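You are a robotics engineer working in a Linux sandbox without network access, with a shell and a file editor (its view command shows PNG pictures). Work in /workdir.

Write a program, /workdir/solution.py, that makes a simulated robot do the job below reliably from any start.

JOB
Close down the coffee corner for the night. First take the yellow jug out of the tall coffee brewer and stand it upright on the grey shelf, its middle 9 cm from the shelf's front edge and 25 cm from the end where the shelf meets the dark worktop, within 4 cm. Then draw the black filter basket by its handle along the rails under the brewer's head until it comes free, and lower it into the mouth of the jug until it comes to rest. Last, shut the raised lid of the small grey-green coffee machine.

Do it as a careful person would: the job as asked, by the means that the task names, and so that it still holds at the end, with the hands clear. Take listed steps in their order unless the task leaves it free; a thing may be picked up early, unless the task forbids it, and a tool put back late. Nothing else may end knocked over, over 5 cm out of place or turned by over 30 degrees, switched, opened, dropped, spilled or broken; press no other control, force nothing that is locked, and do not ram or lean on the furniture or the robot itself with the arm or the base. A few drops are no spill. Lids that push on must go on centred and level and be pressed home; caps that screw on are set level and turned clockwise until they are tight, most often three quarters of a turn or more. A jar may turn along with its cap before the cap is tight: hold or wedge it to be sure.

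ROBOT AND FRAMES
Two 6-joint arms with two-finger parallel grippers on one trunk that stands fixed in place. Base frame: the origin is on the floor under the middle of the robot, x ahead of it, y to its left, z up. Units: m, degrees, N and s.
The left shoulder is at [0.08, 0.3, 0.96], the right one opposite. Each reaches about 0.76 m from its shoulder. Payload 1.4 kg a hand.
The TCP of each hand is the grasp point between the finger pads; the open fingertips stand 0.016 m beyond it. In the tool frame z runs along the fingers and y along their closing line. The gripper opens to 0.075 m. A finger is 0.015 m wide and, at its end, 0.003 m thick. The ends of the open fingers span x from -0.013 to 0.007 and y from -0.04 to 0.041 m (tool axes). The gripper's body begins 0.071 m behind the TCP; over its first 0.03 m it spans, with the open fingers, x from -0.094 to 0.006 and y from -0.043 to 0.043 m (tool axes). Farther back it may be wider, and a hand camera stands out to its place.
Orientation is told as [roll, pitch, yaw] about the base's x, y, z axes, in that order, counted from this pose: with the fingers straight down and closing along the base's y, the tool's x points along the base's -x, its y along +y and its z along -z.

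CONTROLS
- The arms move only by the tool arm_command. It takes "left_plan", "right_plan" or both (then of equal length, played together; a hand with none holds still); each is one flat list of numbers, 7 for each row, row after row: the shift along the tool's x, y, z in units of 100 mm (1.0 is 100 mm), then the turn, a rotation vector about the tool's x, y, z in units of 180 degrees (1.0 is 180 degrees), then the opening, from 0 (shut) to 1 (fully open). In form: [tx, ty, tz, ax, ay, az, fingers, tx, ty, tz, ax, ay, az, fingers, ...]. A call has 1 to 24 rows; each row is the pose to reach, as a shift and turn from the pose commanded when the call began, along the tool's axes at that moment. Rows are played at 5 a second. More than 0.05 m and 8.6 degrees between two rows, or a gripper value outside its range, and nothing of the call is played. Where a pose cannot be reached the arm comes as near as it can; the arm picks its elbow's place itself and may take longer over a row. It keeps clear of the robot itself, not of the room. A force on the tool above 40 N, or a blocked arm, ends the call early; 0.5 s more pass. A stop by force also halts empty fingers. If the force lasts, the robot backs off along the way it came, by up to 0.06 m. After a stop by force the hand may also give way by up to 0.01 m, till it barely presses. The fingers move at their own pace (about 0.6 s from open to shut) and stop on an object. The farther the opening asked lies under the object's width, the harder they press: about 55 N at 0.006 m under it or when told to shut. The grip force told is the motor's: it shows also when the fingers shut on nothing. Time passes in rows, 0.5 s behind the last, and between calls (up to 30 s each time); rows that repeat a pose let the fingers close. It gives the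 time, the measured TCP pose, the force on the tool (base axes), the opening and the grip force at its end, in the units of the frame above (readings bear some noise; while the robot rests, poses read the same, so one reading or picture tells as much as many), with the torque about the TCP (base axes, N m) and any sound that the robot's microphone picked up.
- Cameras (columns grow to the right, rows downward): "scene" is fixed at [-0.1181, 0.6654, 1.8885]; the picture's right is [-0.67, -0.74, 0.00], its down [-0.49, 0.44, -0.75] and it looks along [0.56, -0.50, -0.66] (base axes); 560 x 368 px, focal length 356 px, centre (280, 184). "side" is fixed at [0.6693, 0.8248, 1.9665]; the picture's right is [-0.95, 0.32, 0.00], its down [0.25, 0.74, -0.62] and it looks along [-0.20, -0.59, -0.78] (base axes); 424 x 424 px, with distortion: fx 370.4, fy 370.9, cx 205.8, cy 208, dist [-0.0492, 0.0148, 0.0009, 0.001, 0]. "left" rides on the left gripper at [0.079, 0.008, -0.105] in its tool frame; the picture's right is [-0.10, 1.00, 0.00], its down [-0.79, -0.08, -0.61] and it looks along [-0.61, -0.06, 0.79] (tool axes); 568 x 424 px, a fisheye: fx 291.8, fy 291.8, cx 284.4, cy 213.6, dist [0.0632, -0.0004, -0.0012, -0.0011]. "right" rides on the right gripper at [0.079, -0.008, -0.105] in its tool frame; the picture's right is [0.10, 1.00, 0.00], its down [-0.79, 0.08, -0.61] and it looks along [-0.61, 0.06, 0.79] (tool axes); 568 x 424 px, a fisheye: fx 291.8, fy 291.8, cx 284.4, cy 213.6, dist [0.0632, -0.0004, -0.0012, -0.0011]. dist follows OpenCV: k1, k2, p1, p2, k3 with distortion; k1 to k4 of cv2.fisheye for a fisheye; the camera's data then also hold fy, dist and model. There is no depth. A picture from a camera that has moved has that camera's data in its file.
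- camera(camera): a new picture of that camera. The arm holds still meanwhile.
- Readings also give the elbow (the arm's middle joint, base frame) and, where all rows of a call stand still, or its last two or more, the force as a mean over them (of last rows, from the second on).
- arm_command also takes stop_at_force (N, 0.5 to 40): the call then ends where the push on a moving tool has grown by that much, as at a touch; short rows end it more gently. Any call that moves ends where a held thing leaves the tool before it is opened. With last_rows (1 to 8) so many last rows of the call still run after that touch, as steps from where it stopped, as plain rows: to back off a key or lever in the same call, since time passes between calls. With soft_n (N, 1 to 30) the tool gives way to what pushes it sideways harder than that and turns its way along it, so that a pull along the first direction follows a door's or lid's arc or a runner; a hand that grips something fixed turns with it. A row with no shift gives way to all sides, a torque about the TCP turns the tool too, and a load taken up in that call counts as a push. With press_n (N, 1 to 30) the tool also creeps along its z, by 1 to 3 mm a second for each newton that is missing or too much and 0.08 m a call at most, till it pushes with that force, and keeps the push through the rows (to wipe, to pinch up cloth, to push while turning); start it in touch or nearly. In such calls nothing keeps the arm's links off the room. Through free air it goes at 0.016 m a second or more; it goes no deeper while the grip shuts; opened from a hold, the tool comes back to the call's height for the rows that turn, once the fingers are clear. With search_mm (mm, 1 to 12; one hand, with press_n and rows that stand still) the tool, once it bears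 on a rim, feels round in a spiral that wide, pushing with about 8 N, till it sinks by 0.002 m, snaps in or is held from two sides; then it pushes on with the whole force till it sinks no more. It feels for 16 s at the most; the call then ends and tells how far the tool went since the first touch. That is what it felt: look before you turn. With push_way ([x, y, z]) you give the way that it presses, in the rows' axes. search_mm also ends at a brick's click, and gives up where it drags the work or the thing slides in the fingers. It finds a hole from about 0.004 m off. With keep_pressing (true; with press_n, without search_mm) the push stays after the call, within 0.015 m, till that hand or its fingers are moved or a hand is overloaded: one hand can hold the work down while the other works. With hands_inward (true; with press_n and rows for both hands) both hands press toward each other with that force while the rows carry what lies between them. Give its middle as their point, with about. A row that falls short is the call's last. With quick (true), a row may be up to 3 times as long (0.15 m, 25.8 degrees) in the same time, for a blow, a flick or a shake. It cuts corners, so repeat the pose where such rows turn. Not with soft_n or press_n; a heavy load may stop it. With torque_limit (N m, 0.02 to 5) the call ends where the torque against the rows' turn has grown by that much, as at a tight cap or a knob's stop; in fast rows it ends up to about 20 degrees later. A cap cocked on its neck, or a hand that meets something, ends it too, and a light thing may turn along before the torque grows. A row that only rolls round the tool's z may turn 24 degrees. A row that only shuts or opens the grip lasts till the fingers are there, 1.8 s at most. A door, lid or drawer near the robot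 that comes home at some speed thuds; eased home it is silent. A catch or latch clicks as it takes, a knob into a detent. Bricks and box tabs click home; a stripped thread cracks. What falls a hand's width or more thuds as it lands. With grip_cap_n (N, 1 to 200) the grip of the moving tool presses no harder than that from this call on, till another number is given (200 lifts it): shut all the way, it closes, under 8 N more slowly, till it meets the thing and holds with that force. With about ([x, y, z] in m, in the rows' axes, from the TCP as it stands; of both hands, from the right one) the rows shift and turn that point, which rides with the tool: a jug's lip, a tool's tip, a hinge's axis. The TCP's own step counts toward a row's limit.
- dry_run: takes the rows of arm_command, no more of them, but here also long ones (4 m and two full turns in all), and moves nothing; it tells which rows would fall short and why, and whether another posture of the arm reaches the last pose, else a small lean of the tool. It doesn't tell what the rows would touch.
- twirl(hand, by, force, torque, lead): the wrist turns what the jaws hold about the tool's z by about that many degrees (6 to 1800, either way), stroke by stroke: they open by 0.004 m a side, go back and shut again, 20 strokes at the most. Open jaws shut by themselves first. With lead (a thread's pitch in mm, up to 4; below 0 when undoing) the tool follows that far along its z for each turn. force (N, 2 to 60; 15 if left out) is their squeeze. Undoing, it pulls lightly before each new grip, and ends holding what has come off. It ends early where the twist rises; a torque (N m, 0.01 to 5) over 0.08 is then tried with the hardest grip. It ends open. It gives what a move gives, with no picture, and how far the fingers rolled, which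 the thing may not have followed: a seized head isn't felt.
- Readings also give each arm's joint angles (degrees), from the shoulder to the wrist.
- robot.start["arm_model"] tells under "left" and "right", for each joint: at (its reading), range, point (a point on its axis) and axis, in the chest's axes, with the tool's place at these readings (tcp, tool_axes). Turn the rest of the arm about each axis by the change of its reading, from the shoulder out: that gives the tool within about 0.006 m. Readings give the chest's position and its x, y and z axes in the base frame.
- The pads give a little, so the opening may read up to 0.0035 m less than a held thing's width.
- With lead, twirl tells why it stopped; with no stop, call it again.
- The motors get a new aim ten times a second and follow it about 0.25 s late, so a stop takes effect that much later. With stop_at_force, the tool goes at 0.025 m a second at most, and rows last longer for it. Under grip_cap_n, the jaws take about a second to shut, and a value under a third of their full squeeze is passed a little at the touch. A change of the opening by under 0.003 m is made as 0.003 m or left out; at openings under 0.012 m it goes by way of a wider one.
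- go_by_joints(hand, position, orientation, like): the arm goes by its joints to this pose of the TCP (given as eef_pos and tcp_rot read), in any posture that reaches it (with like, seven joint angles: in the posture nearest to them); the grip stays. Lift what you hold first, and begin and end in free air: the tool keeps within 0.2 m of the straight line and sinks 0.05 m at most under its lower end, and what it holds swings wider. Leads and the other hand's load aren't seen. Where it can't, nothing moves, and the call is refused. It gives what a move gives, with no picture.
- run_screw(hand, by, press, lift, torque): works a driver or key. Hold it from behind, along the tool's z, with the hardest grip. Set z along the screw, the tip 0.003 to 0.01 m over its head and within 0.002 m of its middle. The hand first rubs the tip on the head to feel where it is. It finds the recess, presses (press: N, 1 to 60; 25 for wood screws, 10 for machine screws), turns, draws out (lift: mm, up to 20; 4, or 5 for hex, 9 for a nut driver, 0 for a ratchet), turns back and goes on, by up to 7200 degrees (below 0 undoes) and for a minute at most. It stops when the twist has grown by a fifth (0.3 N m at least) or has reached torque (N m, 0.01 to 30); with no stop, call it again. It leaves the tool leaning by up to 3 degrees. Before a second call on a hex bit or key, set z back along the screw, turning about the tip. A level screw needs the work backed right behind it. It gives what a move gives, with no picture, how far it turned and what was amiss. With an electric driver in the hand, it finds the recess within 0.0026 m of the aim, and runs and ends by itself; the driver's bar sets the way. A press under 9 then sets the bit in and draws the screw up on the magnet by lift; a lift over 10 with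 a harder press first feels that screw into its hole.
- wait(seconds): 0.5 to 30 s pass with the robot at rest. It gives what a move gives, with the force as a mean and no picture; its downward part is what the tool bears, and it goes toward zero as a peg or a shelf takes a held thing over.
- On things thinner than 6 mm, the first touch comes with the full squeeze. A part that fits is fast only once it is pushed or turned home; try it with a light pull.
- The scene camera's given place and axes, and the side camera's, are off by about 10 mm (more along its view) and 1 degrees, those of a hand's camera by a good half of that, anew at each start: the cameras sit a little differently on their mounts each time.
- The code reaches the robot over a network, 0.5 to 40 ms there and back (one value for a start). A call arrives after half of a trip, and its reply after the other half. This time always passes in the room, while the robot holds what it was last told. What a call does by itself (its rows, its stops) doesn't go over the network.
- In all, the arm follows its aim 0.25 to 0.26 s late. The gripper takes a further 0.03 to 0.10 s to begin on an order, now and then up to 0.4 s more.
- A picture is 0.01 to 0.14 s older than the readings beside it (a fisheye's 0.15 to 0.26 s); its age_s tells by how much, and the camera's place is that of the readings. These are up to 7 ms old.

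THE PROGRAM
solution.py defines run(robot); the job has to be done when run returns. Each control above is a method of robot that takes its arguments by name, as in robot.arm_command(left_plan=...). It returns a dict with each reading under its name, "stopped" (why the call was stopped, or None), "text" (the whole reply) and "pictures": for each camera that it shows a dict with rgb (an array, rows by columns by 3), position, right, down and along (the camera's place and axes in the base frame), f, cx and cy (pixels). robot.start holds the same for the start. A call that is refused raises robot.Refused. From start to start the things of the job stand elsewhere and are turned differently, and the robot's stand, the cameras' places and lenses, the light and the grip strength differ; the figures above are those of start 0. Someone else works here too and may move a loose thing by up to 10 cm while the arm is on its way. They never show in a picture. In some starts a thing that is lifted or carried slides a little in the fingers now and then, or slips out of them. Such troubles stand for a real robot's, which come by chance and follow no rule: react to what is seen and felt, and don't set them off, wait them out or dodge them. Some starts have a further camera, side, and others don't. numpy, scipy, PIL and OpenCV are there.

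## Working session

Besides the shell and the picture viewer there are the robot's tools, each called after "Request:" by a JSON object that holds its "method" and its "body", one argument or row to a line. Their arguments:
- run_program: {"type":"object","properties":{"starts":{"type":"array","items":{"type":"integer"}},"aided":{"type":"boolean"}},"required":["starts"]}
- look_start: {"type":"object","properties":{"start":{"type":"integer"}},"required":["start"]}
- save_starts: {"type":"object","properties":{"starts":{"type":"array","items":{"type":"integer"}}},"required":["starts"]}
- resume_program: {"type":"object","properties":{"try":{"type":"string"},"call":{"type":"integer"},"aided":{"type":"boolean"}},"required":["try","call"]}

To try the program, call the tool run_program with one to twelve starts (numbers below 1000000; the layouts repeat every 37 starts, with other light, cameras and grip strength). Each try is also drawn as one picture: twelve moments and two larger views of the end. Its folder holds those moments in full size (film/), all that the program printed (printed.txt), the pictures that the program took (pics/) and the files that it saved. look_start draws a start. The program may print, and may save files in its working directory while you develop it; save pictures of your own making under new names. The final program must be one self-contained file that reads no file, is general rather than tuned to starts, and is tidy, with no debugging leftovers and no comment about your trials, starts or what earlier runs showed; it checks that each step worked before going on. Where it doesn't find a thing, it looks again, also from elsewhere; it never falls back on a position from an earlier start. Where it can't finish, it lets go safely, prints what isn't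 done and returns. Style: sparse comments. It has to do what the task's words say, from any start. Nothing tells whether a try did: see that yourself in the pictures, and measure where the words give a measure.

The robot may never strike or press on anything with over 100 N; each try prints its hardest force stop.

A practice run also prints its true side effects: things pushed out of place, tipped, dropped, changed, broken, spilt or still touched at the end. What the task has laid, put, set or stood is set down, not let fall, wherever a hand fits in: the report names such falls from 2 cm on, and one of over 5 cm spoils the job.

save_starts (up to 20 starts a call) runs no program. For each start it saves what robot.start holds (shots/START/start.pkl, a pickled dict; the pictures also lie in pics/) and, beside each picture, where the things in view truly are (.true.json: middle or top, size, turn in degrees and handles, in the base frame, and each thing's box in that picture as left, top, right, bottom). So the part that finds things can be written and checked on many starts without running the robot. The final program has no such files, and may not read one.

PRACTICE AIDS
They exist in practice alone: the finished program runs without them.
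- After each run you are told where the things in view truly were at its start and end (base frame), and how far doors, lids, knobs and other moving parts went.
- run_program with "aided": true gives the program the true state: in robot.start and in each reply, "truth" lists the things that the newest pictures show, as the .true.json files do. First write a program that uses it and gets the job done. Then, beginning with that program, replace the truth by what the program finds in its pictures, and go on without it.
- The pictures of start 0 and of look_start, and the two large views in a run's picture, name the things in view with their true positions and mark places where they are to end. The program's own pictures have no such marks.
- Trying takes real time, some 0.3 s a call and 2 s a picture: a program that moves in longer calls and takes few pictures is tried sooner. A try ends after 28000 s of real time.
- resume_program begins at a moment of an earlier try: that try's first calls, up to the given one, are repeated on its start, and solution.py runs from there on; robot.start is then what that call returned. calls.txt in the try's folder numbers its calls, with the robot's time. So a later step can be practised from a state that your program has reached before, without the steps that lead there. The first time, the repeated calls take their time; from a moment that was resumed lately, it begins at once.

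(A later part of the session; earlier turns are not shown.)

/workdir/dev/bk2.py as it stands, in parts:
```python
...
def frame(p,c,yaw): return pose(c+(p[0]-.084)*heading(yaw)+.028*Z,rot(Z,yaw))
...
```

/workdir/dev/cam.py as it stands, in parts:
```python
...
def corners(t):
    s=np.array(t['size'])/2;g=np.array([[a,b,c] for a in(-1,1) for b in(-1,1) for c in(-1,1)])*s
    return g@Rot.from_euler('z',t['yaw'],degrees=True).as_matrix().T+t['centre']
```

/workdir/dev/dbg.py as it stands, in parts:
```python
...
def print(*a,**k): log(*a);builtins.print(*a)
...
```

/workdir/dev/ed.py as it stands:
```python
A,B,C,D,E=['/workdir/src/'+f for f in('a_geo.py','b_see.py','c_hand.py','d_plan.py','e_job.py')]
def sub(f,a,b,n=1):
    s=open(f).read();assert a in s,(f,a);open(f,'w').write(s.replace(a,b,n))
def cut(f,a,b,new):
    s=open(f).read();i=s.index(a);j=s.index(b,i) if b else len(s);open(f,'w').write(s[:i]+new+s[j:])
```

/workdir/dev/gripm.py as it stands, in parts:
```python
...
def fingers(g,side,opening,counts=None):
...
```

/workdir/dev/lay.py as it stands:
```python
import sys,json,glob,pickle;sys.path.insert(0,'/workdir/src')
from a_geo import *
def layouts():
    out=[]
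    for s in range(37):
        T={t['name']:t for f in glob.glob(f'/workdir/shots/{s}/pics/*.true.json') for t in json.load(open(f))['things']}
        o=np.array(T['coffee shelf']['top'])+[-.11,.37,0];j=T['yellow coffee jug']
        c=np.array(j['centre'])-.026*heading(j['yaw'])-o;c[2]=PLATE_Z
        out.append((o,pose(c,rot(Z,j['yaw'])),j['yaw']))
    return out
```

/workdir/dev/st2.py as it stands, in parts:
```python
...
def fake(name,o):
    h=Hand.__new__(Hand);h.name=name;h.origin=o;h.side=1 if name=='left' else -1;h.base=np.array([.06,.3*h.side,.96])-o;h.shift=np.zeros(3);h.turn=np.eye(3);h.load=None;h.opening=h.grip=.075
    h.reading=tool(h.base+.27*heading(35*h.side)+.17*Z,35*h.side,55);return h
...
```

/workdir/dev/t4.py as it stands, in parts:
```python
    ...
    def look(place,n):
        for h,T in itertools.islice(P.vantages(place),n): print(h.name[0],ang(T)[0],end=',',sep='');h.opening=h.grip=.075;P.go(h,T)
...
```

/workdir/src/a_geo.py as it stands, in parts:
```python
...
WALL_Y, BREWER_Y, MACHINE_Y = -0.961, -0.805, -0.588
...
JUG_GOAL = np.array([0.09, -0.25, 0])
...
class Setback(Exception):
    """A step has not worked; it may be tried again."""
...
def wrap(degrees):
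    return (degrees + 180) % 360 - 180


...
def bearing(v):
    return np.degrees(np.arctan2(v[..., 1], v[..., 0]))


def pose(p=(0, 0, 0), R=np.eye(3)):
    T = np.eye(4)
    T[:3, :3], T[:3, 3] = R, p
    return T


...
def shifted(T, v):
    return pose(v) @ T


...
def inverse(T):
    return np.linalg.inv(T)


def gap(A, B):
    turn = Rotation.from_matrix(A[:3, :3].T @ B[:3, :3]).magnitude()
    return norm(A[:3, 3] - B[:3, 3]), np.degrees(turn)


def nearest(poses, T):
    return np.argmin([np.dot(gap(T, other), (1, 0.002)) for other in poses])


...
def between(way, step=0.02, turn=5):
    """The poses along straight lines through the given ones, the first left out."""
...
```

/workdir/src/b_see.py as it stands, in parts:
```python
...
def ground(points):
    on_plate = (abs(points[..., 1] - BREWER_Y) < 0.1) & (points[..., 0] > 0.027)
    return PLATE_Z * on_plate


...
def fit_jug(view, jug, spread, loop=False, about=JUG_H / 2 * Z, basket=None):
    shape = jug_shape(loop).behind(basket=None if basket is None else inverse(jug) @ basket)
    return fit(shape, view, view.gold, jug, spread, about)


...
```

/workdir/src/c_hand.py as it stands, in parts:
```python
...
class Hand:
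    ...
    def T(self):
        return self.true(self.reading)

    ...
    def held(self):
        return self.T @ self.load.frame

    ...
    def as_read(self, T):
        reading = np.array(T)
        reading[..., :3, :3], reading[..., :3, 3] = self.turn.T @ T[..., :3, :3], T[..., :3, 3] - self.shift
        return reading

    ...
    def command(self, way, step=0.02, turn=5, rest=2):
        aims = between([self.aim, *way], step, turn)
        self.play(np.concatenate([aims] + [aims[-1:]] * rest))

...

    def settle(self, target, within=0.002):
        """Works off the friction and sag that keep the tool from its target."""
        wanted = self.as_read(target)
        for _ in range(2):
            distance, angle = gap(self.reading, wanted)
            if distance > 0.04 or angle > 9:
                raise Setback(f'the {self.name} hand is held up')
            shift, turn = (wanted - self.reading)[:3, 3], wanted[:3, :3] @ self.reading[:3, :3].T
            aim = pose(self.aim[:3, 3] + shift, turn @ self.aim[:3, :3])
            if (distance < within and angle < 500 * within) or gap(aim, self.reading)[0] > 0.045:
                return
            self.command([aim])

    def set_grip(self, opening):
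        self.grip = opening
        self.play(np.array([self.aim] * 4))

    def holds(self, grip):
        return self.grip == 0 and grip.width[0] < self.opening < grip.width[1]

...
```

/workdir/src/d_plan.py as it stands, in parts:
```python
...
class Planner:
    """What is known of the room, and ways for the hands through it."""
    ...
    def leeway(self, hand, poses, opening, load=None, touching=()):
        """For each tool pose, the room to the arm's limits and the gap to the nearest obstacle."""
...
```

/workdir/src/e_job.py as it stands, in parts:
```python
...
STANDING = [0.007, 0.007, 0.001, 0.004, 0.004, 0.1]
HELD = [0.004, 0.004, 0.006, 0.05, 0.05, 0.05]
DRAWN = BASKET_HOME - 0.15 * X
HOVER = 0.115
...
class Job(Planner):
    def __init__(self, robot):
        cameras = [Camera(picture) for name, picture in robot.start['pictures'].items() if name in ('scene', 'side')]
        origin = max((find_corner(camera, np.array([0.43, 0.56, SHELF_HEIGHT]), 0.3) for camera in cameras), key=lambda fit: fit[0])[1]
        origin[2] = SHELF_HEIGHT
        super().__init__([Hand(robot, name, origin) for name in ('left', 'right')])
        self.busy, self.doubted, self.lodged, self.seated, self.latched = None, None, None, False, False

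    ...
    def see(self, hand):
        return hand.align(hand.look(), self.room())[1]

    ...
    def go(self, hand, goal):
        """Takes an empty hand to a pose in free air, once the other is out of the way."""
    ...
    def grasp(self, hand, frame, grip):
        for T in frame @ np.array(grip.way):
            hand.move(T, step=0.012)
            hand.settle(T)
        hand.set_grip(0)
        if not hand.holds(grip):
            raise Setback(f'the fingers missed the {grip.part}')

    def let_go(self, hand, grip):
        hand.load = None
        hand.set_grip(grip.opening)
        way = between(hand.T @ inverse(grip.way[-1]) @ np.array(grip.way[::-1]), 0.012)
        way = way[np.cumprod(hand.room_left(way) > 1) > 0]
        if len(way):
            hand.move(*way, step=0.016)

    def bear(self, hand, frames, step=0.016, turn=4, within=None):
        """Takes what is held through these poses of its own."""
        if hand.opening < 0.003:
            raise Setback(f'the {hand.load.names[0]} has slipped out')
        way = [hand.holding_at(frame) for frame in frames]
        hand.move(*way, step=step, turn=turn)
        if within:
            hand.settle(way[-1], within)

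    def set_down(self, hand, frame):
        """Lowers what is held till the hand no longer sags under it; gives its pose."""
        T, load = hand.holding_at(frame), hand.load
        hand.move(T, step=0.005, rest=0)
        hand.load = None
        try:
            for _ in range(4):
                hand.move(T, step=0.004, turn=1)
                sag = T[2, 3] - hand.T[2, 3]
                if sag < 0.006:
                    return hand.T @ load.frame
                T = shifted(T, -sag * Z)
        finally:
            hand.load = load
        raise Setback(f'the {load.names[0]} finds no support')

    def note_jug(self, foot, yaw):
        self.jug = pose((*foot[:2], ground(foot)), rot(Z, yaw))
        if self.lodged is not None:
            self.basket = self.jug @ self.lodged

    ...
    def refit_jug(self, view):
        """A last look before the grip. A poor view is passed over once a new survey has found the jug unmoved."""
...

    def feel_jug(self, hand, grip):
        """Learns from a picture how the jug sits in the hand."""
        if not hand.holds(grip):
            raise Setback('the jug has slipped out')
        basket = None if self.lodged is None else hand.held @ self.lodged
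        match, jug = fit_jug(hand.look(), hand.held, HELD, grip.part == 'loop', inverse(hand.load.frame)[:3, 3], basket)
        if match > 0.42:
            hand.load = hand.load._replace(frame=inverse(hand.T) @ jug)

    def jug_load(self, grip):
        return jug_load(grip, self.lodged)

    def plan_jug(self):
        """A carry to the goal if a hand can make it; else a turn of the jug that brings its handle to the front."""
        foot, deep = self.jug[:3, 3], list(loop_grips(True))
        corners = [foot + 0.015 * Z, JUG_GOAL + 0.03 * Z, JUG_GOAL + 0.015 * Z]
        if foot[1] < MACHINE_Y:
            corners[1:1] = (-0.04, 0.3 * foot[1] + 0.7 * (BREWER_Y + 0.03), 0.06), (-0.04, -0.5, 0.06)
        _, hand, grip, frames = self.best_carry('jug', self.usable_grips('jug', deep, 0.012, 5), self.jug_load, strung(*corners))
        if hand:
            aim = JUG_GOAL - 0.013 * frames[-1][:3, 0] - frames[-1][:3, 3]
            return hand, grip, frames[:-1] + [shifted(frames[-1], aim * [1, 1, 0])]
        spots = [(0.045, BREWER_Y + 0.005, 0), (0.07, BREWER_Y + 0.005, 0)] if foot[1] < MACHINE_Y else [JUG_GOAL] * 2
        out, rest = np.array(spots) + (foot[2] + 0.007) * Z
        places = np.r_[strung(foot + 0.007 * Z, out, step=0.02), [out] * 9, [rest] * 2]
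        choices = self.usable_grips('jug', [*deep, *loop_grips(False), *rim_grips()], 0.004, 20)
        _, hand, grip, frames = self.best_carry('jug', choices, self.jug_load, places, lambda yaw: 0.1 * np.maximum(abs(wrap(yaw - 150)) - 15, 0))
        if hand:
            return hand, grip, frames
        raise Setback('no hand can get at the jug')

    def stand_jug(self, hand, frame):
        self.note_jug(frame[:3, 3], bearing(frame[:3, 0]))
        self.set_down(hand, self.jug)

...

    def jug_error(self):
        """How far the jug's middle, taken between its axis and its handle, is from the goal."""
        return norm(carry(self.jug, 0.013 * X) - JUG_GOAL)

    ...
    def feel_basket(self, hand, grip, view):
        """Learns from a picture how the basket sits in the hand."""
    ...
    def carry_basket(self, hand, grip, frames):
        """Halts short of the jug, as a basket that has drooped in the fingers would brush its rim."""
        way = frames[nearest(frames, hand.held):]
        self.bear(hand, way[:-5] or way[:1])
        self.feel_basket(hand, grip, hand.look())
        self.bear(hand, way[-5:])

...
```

```bash
cd /workdir && python - <<'EOF'
import sys;sys.path.insert(0,'dev')
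from ed import *
cut(C,"    def settle(","    def set_grip(","""    def confirm(self, target):
        distance, angle = gap(self.T, target)
        if distance > 0.04 or angle > 9:
            raise Setback(f'the {self.name} hand is held up')

    def settle(self, target, within=0.002):
        \"\"\"Works off the friction and sag that keep the tool from its target.\"\"\"
        wanted = self.as_read(target)
        for _ in range(2):
            self.confirm(target)
            distance, angle = gap(self.reading, wanted)
            shift, turn = (wanted - self.reading)[:3, 3], wanted[:3, :3] @ self.reading[:3, :3].T
            aim = pose(self.aim[:3, 3] + shift, turn @ self.aim[:3, :3])
            if (distance < within and angle < 500 * within) or gap(aim, self.reading)[0] > 0.045:
                return
            self.command([aim])

""")
sub(E,"""        if within:
            hand.settle(way[-1], within)
""","""        if within:
            hand.settle(way[-1], within)
        return way[-1]
""")
sub(E,"""                if sag < 0.006:
                    return""","""                if sag < 0.006:
                    hand.confirm(T)
                    return""")
sub(E,"HELD = [0.004, 0.004, 0.006, 0.05, 0.05, 0.05]\n","")
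cut(E,"    def feel_jug(","    def jug_load(","""    def feel_jug(self, hand, grip):
        \"\"\"Learns from a picture how the jug sits in the hand. A bigger slide has to fit clearly better.\"\"\"
        if not hand.holds(grip):
            raise Setback('the jug has slipped out')
        view, pinch, best = hand.look(), inverse(hand.load.frame), 0.38
        jug, basket = hand.held, None if self.lodged is None else hand.held @ self.lodged
        for slide, pivot in ((0.006, 0), (0.014, 0.06), (0.02, 0.2)):
            spread = np.r_[0.004, 0.004, slide, 0.05 + pivot * (0.25 + abs(pinch[:3, 1]))]
            match, fitted = fit_jug(view, jug, spread, grip.part == 'loop', pinch[:3, 3], basket)
            if match > best + 0.04:
                best, hand.load = match, hand.load._replace(frame=inverse(hand.T) @ fitted)

""")
sub(E,"""        corners = [foot + 0.015 * Z, JUG_GOAL + 0.03 * Z, JUG_GOAL + 0.015 * Z]
        if foot[1] < MACHINE_Y:
            corners[1:1] = (-0.04, 0.3 * foot[1] + 0.7 * (BREWER_Y + 0.03), 0.06), (-0.04, -0.5, 0.06)
""","""        corners = [foot + 0.015 * Z, JUG_GOAL + 0.04 * Z, JUG_GOAL + 0.015 * Z]
        if foot[1] < MACHINE_Y:
            corners[1:1] = (-0.04, 0.3 * foot[1] + 0.7 * (BREWER_Y + 0.03), 0.075), (-0.04, -0.5, 0.095), (0.04, -0.35, 0.085)
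""")
cut(E,"    def stand_jug(","    def jug_error(","""    def carry_jug(self, hand, grip, way):
        \"\"\"In short legs with a look before each, as the jug may slide in the fingers.\"\"\"
        for leg in np.array_split(way, len(way) // 6 + 1):
            self.feel_jug(hand, grip)
            hand.confirm(self.bear(hand, leg))
        self.feel_jug(hand, grip)
        self.note_jug(way[-1][:3, 3], bearing(way[-1][:3, 0]))
        self.set_down(hand, self.jug)

    def deliver_jug(self, hand, grip, frames):
        \"\"\"After a snag the jug goes on higher up; after a second one, back to where it stood.\"\"\"
        way = frames[1:]
        for direction in (1, -1, None):
            try:
                return self.carry_jug(hand, grip, way)
            except Setback:
                if direction is None or not hand.holds(grip):
                    raise
            way = frames[max(nearest(frames, hand.held) - 2, 0)::direction]
            way = [frame if ground(frame[:3, 3]) else shifted(frame, 0.06 * Z) for frame in way] + way[-1:]

    def move_jug(self):
        hand, grip, frames = self.plan_jug()
        hand.grip = grip.opening
        self.go(hand, self.jug @ grip.way[0])
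        self.refit_jug(self.see(hand))
        frames.insert(0, shifted(self.jug, (frames[0][2, 3] - self.jug[2, 3]) * Z))
        try:
            self.grasp(hand, self.jug, grip)
            hand.load = self.jug_load(inverse(self.jug) @ hand.T)
            self.feel_jug(hand, grip)
            self.bear(hand, frames[:1], 0.005, 1, within=0.006)
            self.deliver_jug(hand, grip, frames)
        except Setback:
            if hand.load:
                self.note_jug(hand.held[:3, 3], bearing(hand.held[:3, 0]))
                if hand.holds(grip):
                    if self.jug[0, 3] < 0.035:
                        raise
                    self.set_down(hand, self.jug)
            self.let_go(hand, grip)
            raise
        self.let_go(hand, grip)

""")
sub(E,"""        self.bear(hand, way[:-5] or way[:1])
        self.feel_basket(hand, grip, hand.look())
        self.bear(hand, way[-5:])""","""        hand.confirm(self.bear(hand, way[:-5] or way[:1]))
        self.feel_basket(hand, grip, hand.look())
        hand.confirm(self.bear(hand, way[-5:]))""")
EOF
cat dev/t4.py; cd dev; time OMP_NUM_THREADS=1 python t4.py 2>&1 | cut -c1-200
```

```text
from st2 import *
import e_job
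from e_job import *
np.set_printoptions(precision=2,suppress=True)
def ang(T): return np.round([bearing(T[:3,2]),-np.degrees(np.arcsin(T[2,2]))]).astype(int).tolist()
for s,(o,J,yaw) in enumerate(layouts()):
    if len(sys.argv)>1 and str(s) not in sys.argv: continue
    P=Job.__new__(Job);Planner.__init__(P,[fake('left',o),fake('right',o)]);P.busy=P.lodged=None;P.seated=P.latched=False;print(s,o[:2]-[.44,.67],yaw,end=': ');t0=time.time()
    for h in P.hands:
        h.reading=P.home(h)
        def mv(*way,h=h,**k):
            if len(way)>1: print(h.name[0]+str(len(way)),end=' ')
            h.reading=way[-1]
        h.move=mv
    def look(place,n):
        for h,T in itertools.islice(P.vantages(place),n): print(h.name[0],ang(T)[0],end=',',sep='');h.opening=h.grip=.075;P.go(h,T)
    try:
        P.jug=J;look(np.array([.12,BREWER_Y,0]),5)
        while P.jug_error()>.02:
            h,g,fr=P.plan_jug();h.opening=h.grip=g.opening;print('|',g.part,end=' ');P.go(h,P.jug@g.way[0]);P.jug=fr[-1].copy();P.jug[2,3]=ground(P.jug[:3,3]);h.reading=P.jug@g.way[0]
            look(JUG_GOAL if P.jug[1,3]>-.5 else np.array([.12,BREWER_Y,0]),2)
        h,g,fr,turn=P.plan_basket();print('|B',h.name[0],ang(g.way[-1]),round(g.way[-1][2,1]),round(wrap(bearing(turn[:,0])-bearing(P.jug[:3,0]))),end=' ');h.opening=h.grip=g.opening;P.go(h,P.basket@g.way[0]);P.basket=pose(carry(P.jug,.196*Z),turn);h.reading=P.basket@g.way[0]
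        look(JUG_GOAL,5)
        options=[]
        for hand, azimuth in itertools.product(P.hands, range(-40, 41, 5)):
            way = P.lid_way(hand, azimuth)
            if P.leeway(hand, way, 0.014, touching=('lid',))[1].min() > 0.022: options.append((way[2, 2, 2] + 0.002 * abs(azimuth), hand, azimuth))
        cost, hand, azimuth = min(options, key=lambda option: option[0]);way=P.lid_way(hand,azimuth)
        hand.grip=.014;print('|L',hand.name[0],ang(way[2]),end='');P.go(hand,way[0]);P.lid=0;hand.opening=.014;hand.reading=shifted(way[-1],.03*Z-.11*heading(azimuth));P.park()
    except Setback as e: print('!!',e,end='')
    print(round(time.time()-t0,1))
0 [ 0. -0.] 88.0: r20,r-20,l-41,l-40,r40,| loop l5 l20,l3 l-20,|B l [0, -15] 0 -58 l5 l20,l2 l-20,r57,l40,|L l [-15, -6]2.1
1 [ 0.  -0.1] 25.0: r20,r-20,l-47,l-40,r40,| rim r20,r-20,| loop l20,l-20,|B r [0, 0] 0 -62 l20,l-20,r53,r40,|L r [15, -12]2.2
2 [ 0.  -0.1] 14.0: r20,r-20,l-47,l-40,r40,| rim r3 r20,r-20,| loop l20,l2 l-20,|B r [0, 0] 0 -51 l20,l-20,r53,r40,|L r [15, -12]2.3
3 [ 0.  -0.2] -76.0: r20,r-20,l-52,l-40,| loop l20,l-20,|B r [0, 5] 0 109 l20,l-20,r48,l-40,r40,|L r [0, -6]1.0
4 [ 0.  -0.1] 0.0: r20,r-20,l-47,l-40,r40,| rim r2 r20,r-20,| loop r20,r-20,| loop l20,l-20,|B r [0, 0] 0 -107 l20,l-20,r53,r40,|L r [15, -12]3.5
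5 [ 0.  -0.1] 23.0: r20,r-20,l-47,l-40,r40,| rim r3 r20,r-20,| loop l20,l-20,|B r [0, 0] 0 -60 l20,l-20,r53,r40,|L r [15, -12]2.3
6 [ 0.  -0.1] 22.0: r20,r-20,l-47,l-40,r40,| rim r3 r20,r-20,| loop l20,l2 l-20,|B r [0, 0] 0 -52 l20,l-20,r53,r40,|L r [15, -12]2.4
7 [ 0.  -0.1] 15.0: r20,r-20,l-47,l-40,r40,| rim r3 r20,r-20,| loop l20,l2 l-20,|B r [0, 0] 0 -52 l20,l-20,r53,r40,|L r [15, -12]2.3
8 [ 0. -0.] -77.0: r20,r-20,l-41,l-40,r40,| loop r2 r20,r-20,| loop l20,l-20,|B l [0, -15] 0 127 l5 l20,l2 l-20,r57,l40,|L l [-15, -6]2.9
9 [ 0.  -0.1] 91.0: r20,r-20,l-47,l-40,r40,| loop l20,l-20,|B r [0, 0] 0 -51 l20,l-20,r53,r40,|L r [15, -12]1.3
10 [ 0.  -0.1] -89.0: r20,r-20,l-47,l-40,r40,| loop r2 l20,l-20,|B r [0, -5] 0 129 l20,l-20,r53,r40,|L r [15, -12]1.3
11 [ 0.  -0.1] -111.0: r20,r-20,l-47,l-40,r40,| loop l20,l-20,|B r [0, -5] 0 161 l20,l-20,r53,r40,|L r [15, -12]1.1
12 [ 0.  -0.2] -165.0: r20,r-20,l-52,l-40,| loop l20,l-20,|B r [0, 5] 0 -175 l20,l-20,r48,l-40,r40,|L r [0, -6]1.2
13 [ 0.  -0.1] -90.0: r20,r-20,l-47,l-40,r40,| loop r2 r20,r-20,| loop l20,l-20,|B r [0, -5] 0 -173 l20,l-20,r53,r40,|L r [15, -12]2.5
14 [ 0.  -0.1] -91.0: r20,r-20,l-47,l-40,r40,| loop r2 r20,r-20,| loop l20,l-20,|B r [0, -5] 0 -172 l20,l-20,r53,r40,|L r [15, -12]2.6
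15 [ 0.  -0.1] -67.0: r20,r-20,l-47,l-40,r40,| loop r2 r20,r-20,| loop l20,l-20,|B r [0, -5] 0 137 l20,l-20,r53,r40,|L r [15, -12]2.2
16 [ 0.   -0.15] 176.0: r20,r-20,l-49,l-40,| loop l20,l-20,|B r [0, 5] 0 -136 l20,l-20,r50,r40,|L r [15, -7]1.5
17 [ 0.  -0.1] 19.0: r20,r-20,l-47,l-40,r40,| rim r3 r20,r-20,| loop l20,l-20,|B r [0, 0] 0 -59 l20,l-20,r53,r40,|L r [15, -12]2.5
18 [ 0.   -0.05] 59.0: r20,r-20,l-44,l-40,r40,| rim r2 r20,r-20,| loop l20,l3 l-20,|B l [-60, 0] 1 -19 l20,l-20,r55,l40,|L l [-20, -10]2.5
19 [ 0.  -0.2] -180.0: r20,r-20,l-52,l-40,| loop l20,l-20,|B r [0, 5] 0 170 l20,l-20,r48,l-40,r40,|L r [0, -6]1.5
20 [ 0. -0.] -95.0: r20,r-20,l-41,l-40,r40,| loop l6 l20,l-20,|B l [0, -15] 0 105 l5 l20,l2 l-20,r57,l40,|L l [-15, -6]1.6
21 [-0.05 -0.15] -96.0: r20,r-20,l-52,l-40,| loop r2 l20,l-20,|B r [0, 0] -1 126 r3 l20,l-20,r54,r40,|L r [0, -6]1.3
22 [ 0.  -0.1] 36.0: r20,r-20,l-47,l-40,r40,| rim r20,r-20,| loop l20,l-20,|B r [0, 0] 0 -63 l20,l-20,r53,r40,|L r [15, -12]2.1
23 [ 0.  -0.1] -162.0: r20,r-20,l-47,l-40,r40,| loop l20,l-20,|B r [0, -5] 0 -148 l20,l-20,r53,r40,|L r [15, -12]1.3
24 [ 0.  -0.1] 87.0: r20,r-20,l-47,l-40,r40,| loop l20,l2 l-20,|B r [0, 0] 0 -37 l20,l-20,r53,r40,|L r [15, -12]1.2
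25 [ 0.  -0.1] -5.0: r20,r-20,l-47,l-40,r40,| rim r3 r20,r-20,| loop l20,l2 l-20,|B r [0, 0] 0 -35 l20,l-20,r53,r40,|L r [15, -12]2.0
26 [ 0.   -0.05] 5.0: r20,r-20,l-44,l-40,r40,| rim r3 r20,r-20,| loop l20,l-20,|B l [-60, 0] 1 -48 l20,l-20,r55,l40,|L l [-20, -10]2.3
27 [ 0.  -0.1] 1.0: r20,r-20,l-47,l-40,r40,| rim r20,r-20,| rim r20,r-20,| loop l20,l-20,|B r [0, -5] 0 -144 l20,l-20,r53,r40,|L r [15, -12]3.2
28 [ 0.  -0.1] -3.0: r20,r-20,l-47,l-40,r40,| rim r20,r-20,| loop r20,r-20,| loop l20,l-20,|B r [0, -5] 0 -150 l20,l-20,r53,r40,|L r [15, -12]3.3
29 [ 0.  -0.2] 6.0: r20,r-20,l-52,l-40,| rim r20,r-20,| loop l20,l-20,|B r [0, 5] 0 -103 l20,l-20,r48,l-40,r40,|L r [0, -6]1.8
30 [-0.05 -0.15] -107.0: r20,r-20,l-52,l-40,| loop l20,l-20,|B r [0, 0] -1 137 r3 l20,l-20,r54,r40,|L r [0, -6]1.2
31 [ 0.  -0.1] -113.0: r20,r-20,l-47,l-40,r40,| loop r2 l20,l-20,|B r [0, -5] 0 153 l20,l-20,r53,r40,|L r [15, -12]1.3
32 [ 0.   -0.15] -139.0: r20,r-20,l-49,l-40,| loop l20,l-20,|B r [0, 5] 0 179 l20,l-20,r50,r40,|L r [15, -7]1.2
33 [ 0. -0.] -170.0: r20,r-20,l-41,l-40,r40,| loop l20,l-20,|B l [0, -15] 0 160 l5 l20,l2 l-20,r57,l40,|L l [-15, -6]1.9
34 [ 0.  -0.1] -28.0: r20,r-20,l-47,l-40,r40,| rim r20,r-20,| rim r20,r-20,| loop l20,l-20,|B r [0, 0] 0 -69 l20,l-20,r53,r40,|L r [15, -12]3.0
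35 [ 0.  -0.1] -92.0: r20,r-20,l-47,l-40,r40,| loop r2 l20,l-20,|B r [0, -5] 0 142 l20,l-20,r53,r40,|L r [15, -12]1.3
36 [ 0.  -0.1] 166.0: r20,r-20,l-47,l-40,r40,| loop l20,l-20,|B r [0, -5] 0 -156 l20,l-20,r53,r40,|L r [15, -12]1.5
real	1m13.358s
user	1m13.004s
sys	0m0.247s
```

```bash
cd /workdir/dev && cat > t7.py <<'EOF'
from st2 import *
import e_job
from e_job import *
from multiprocessing import Pool
def one(a):
    s,(o,J,yaw)=a
    P=Job.__new__(Job);Planner.__init__(P,[fake('left',o),fake('right',o)]);P.busy=P.lodged=None;out=[];P.jug=J
    try:
        while P.jug_error()>.02 and len(out)<6:
            h,g,fr=P.plan_jug();T=P.jug@np.array(g.way)
            c=P.leeway(h,between([T[0],*T],.02),g.opening,touching=('jug',))[1].min()
            L=P.jug_load(g.way[-1]);r,gp=P.leeway(h,np.array(fr)@g.way[-1],.02,L)
            out.append('%s%s%d(%.0f,%.0f,%.0f)'%(h.name[0],g.part[0],wrap(bearing(g.way[-1][:3,2])-180) if g.part=='loop' else 0,1000*c,1000*gp.min(),r.min()))
            P.jug=fr[-1].copy();P.jug[2,3]=ground(P.jug[:3,3])
    except Setback as e: out.append('!!')
    return '%d:'%s+'+'.join(out)
print('  '.join(Pool(2).map(one,list(enumerate(layouts())))))
EOF
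export OMP_NUM_THREADS=1; python t7.py; cp ../src/e_job.py /tmp/e_new.py; sed -i 's/0.03), 0.075), (-0.04, -0.5, 0.095), (0.04, -0.35, 0.085)/0.03), 0.06), (-0.04, -0.5, 0.06)/; s/JUG_GOAL + 0.04 \* Z/JUG_GOAL + 0.03 * Z/' ../src/e_job.py; echo; python t7.py; cp /tmp/e_new.py ../src/e_job.py
```

```text
0:ll90(17,25,31)  1:rr0(21,12,26)+ll70(22,16,27)  2:rr0(13,12,38)+ll90(18,25,32)  3:rl-100(17,30,29)  4:rr0(16,13,30)+rl106(20,24,32)+ll0(55,45,30)  5:rr0(17,10,39)+ll60(16,34,31)  6:rr0(15,11,36)+ll90(19,26,31)  7:rr0(12,11,36)+ll90(19,26,31)  8:rl-98(24,20,22)+ll-80(25,45,32)  9:ll80(18,23,32)  10:rl-80(17,22,16)  11:rl-50(20,34,26)  12:rl10(55,45,23)  13:rl-90(16,17,21)+ll-80(49,45,32)  14:rl-90(18,17,20)+ll-80(50,45,33)  15:rl-110(17,19,22)+rl-60(21,45,16)  16:ll-30(55,38,27)  17:rr0(15,13,32)+ll80(22,14,28)  18:rr0(9,10,63)+ll100(15,21,33)  19:rl-30(55,34,24)  20:ll-100(17,36,37)  21:rl-70(24,31,36)  22:rr0(19,12,27)+ll60(24,39,33)  23:rl20(43,45,24)  24:ll100(17,24,26)  25:rr0(24,11,36)+ll100(15,22,31)  26:rr0(22,14,32)+ll80(21,22,26)  27:rr0(33,11,32)+rr0(23,10,29)+rl50(55,45,26)  28:rr0(26,12,28)+rl106(12,24,32)+rl40(55,45,27)  29:rr0(21,15,30)+rl100(14,21,26)  30:rl-60(24,34,31)  31:rl-60(21,28,25)  32:rl-20(37,45,25)  33:ll-40(55,33,28)  34:rr0(17,11,34)+rr0(22,12,32)+ll50(33,43,32)  35:rl-70(21,25,24)  36:ll-60(30,42,29)

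0:ll90(17,25,26)  1:rr0(21,12,26)+ll70(22,16,24)  2:rr0(13,12,38)+ll90(18,26,32)  3:rl-100(17,30,26)  4:rr0(16,13,30)+rl106(20,24,32)+ll0(55,45,25)  5:rr0(17,10,39)+ll60(16,34,27)  6:rr0(15,11,36)+ll90(19,28,31)  7:rr0(12,11,36)+ll90(19,27,31)  8:rl-98(24,20,22)+ll-80(25,45,25)  9:ll80(18,23,28)  10:rl-80(17,22,16)  11:rl-50(20,34,25)  12:rl-50(55,38,24)  13:rl-90(16,17,21)+ll-80(49,45,26)  14:rl-90(12,20,3)  15:rl-110(17,19,22)+rl-60(21,45,14)  16:ll-30(55,38,26)  17:rr0(15,13,32)+ll90(24,25,26)  18:rr0(9,10,63)+ll100(15,21,30)  19:rl-30(55,34,22)  20:ll-100(17,36,29)  21:rl-70(24,33,31)  22:rr0(19,12,27)+ll60(24,39,25)  23:ll-40(55,45,25)  24:ll100(17,24,26)  25:rr0(24,11,36)+ll100(15,22,31)  26:rr0(22,14,32)+ll80(21,26,23)  27:rr0(33,11,32)+rr0(23,10,29)+rl50(55,45,26)  28:rr0(26,12,28)+rl106(12,24,32)+rl40(55,45,25)  29:rr0(21,15,30)+rl100(14,21,23)  30:rl-60(24,34,30)  31:rl-60(21,28,23)  32:rl-70(52,38,24)  33:ll-40(55,33,25)  34:rr0(17,11,34)+rr0(22,12,32)+ll50(33,43,24)  35:rl-70(21,25,24)  36:ll-40(54,42,25)
```

```bash
cd /workdir; ls; ls dev; cat dev/mk.sh; wc -l src/*.py
```

```text
dev
pics
runs
shots
solution.py
src
start0
b_see_old.py
ba.py
ba0.py
bk.py
bk2.py
bk3.py
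bk4.py
bk5.py
cam.py
data.py
dbg.py
ed.py
err1.py
ex1.py
ex2.py
ex3.py
fit1.py
fit2.py
g.log
grip0.py
grip1.py
gripm.py
hook.py
hs.py
hv.py
js.py
jv.pkl
jv.py
kin.py
lay.py
m.png
m2.png
mk.sh
mm.py
mont.py
mot.py
p1.py
p2.py
p3.py
p4.py
p5.py
p6.py
p7.py
rs.py
scn.py
show.py
src_old
st1.py
st2.py
sv.py
t1.py
t2.py
t3.py
t4.py
t5.py
t6.pkl
t6.py
t7.py
tab.py
trk.py
v1.pkl
v2.pkl
vw.py
z.png
z0.png
z1.png
z2.png
z3.png
zoom.py
#!/bin/bash
cd /workdir
cat src/a_geo.py src/b_see.py src/c_hand.py src/d_plan.py src/e_job.py dev/dbg.py "$@" dev/hook.py | grep -v '^from [a-e]_[a-z]* import' > solution.py
python -c "import ast;ast.parse(open('solution.py').read())"
  284 src/a_geo.py
  476 src/b_see.py
  129 src/c_hand.py
  163 src/d_plan.py
  482 src/e_job.py
 1534 total
```

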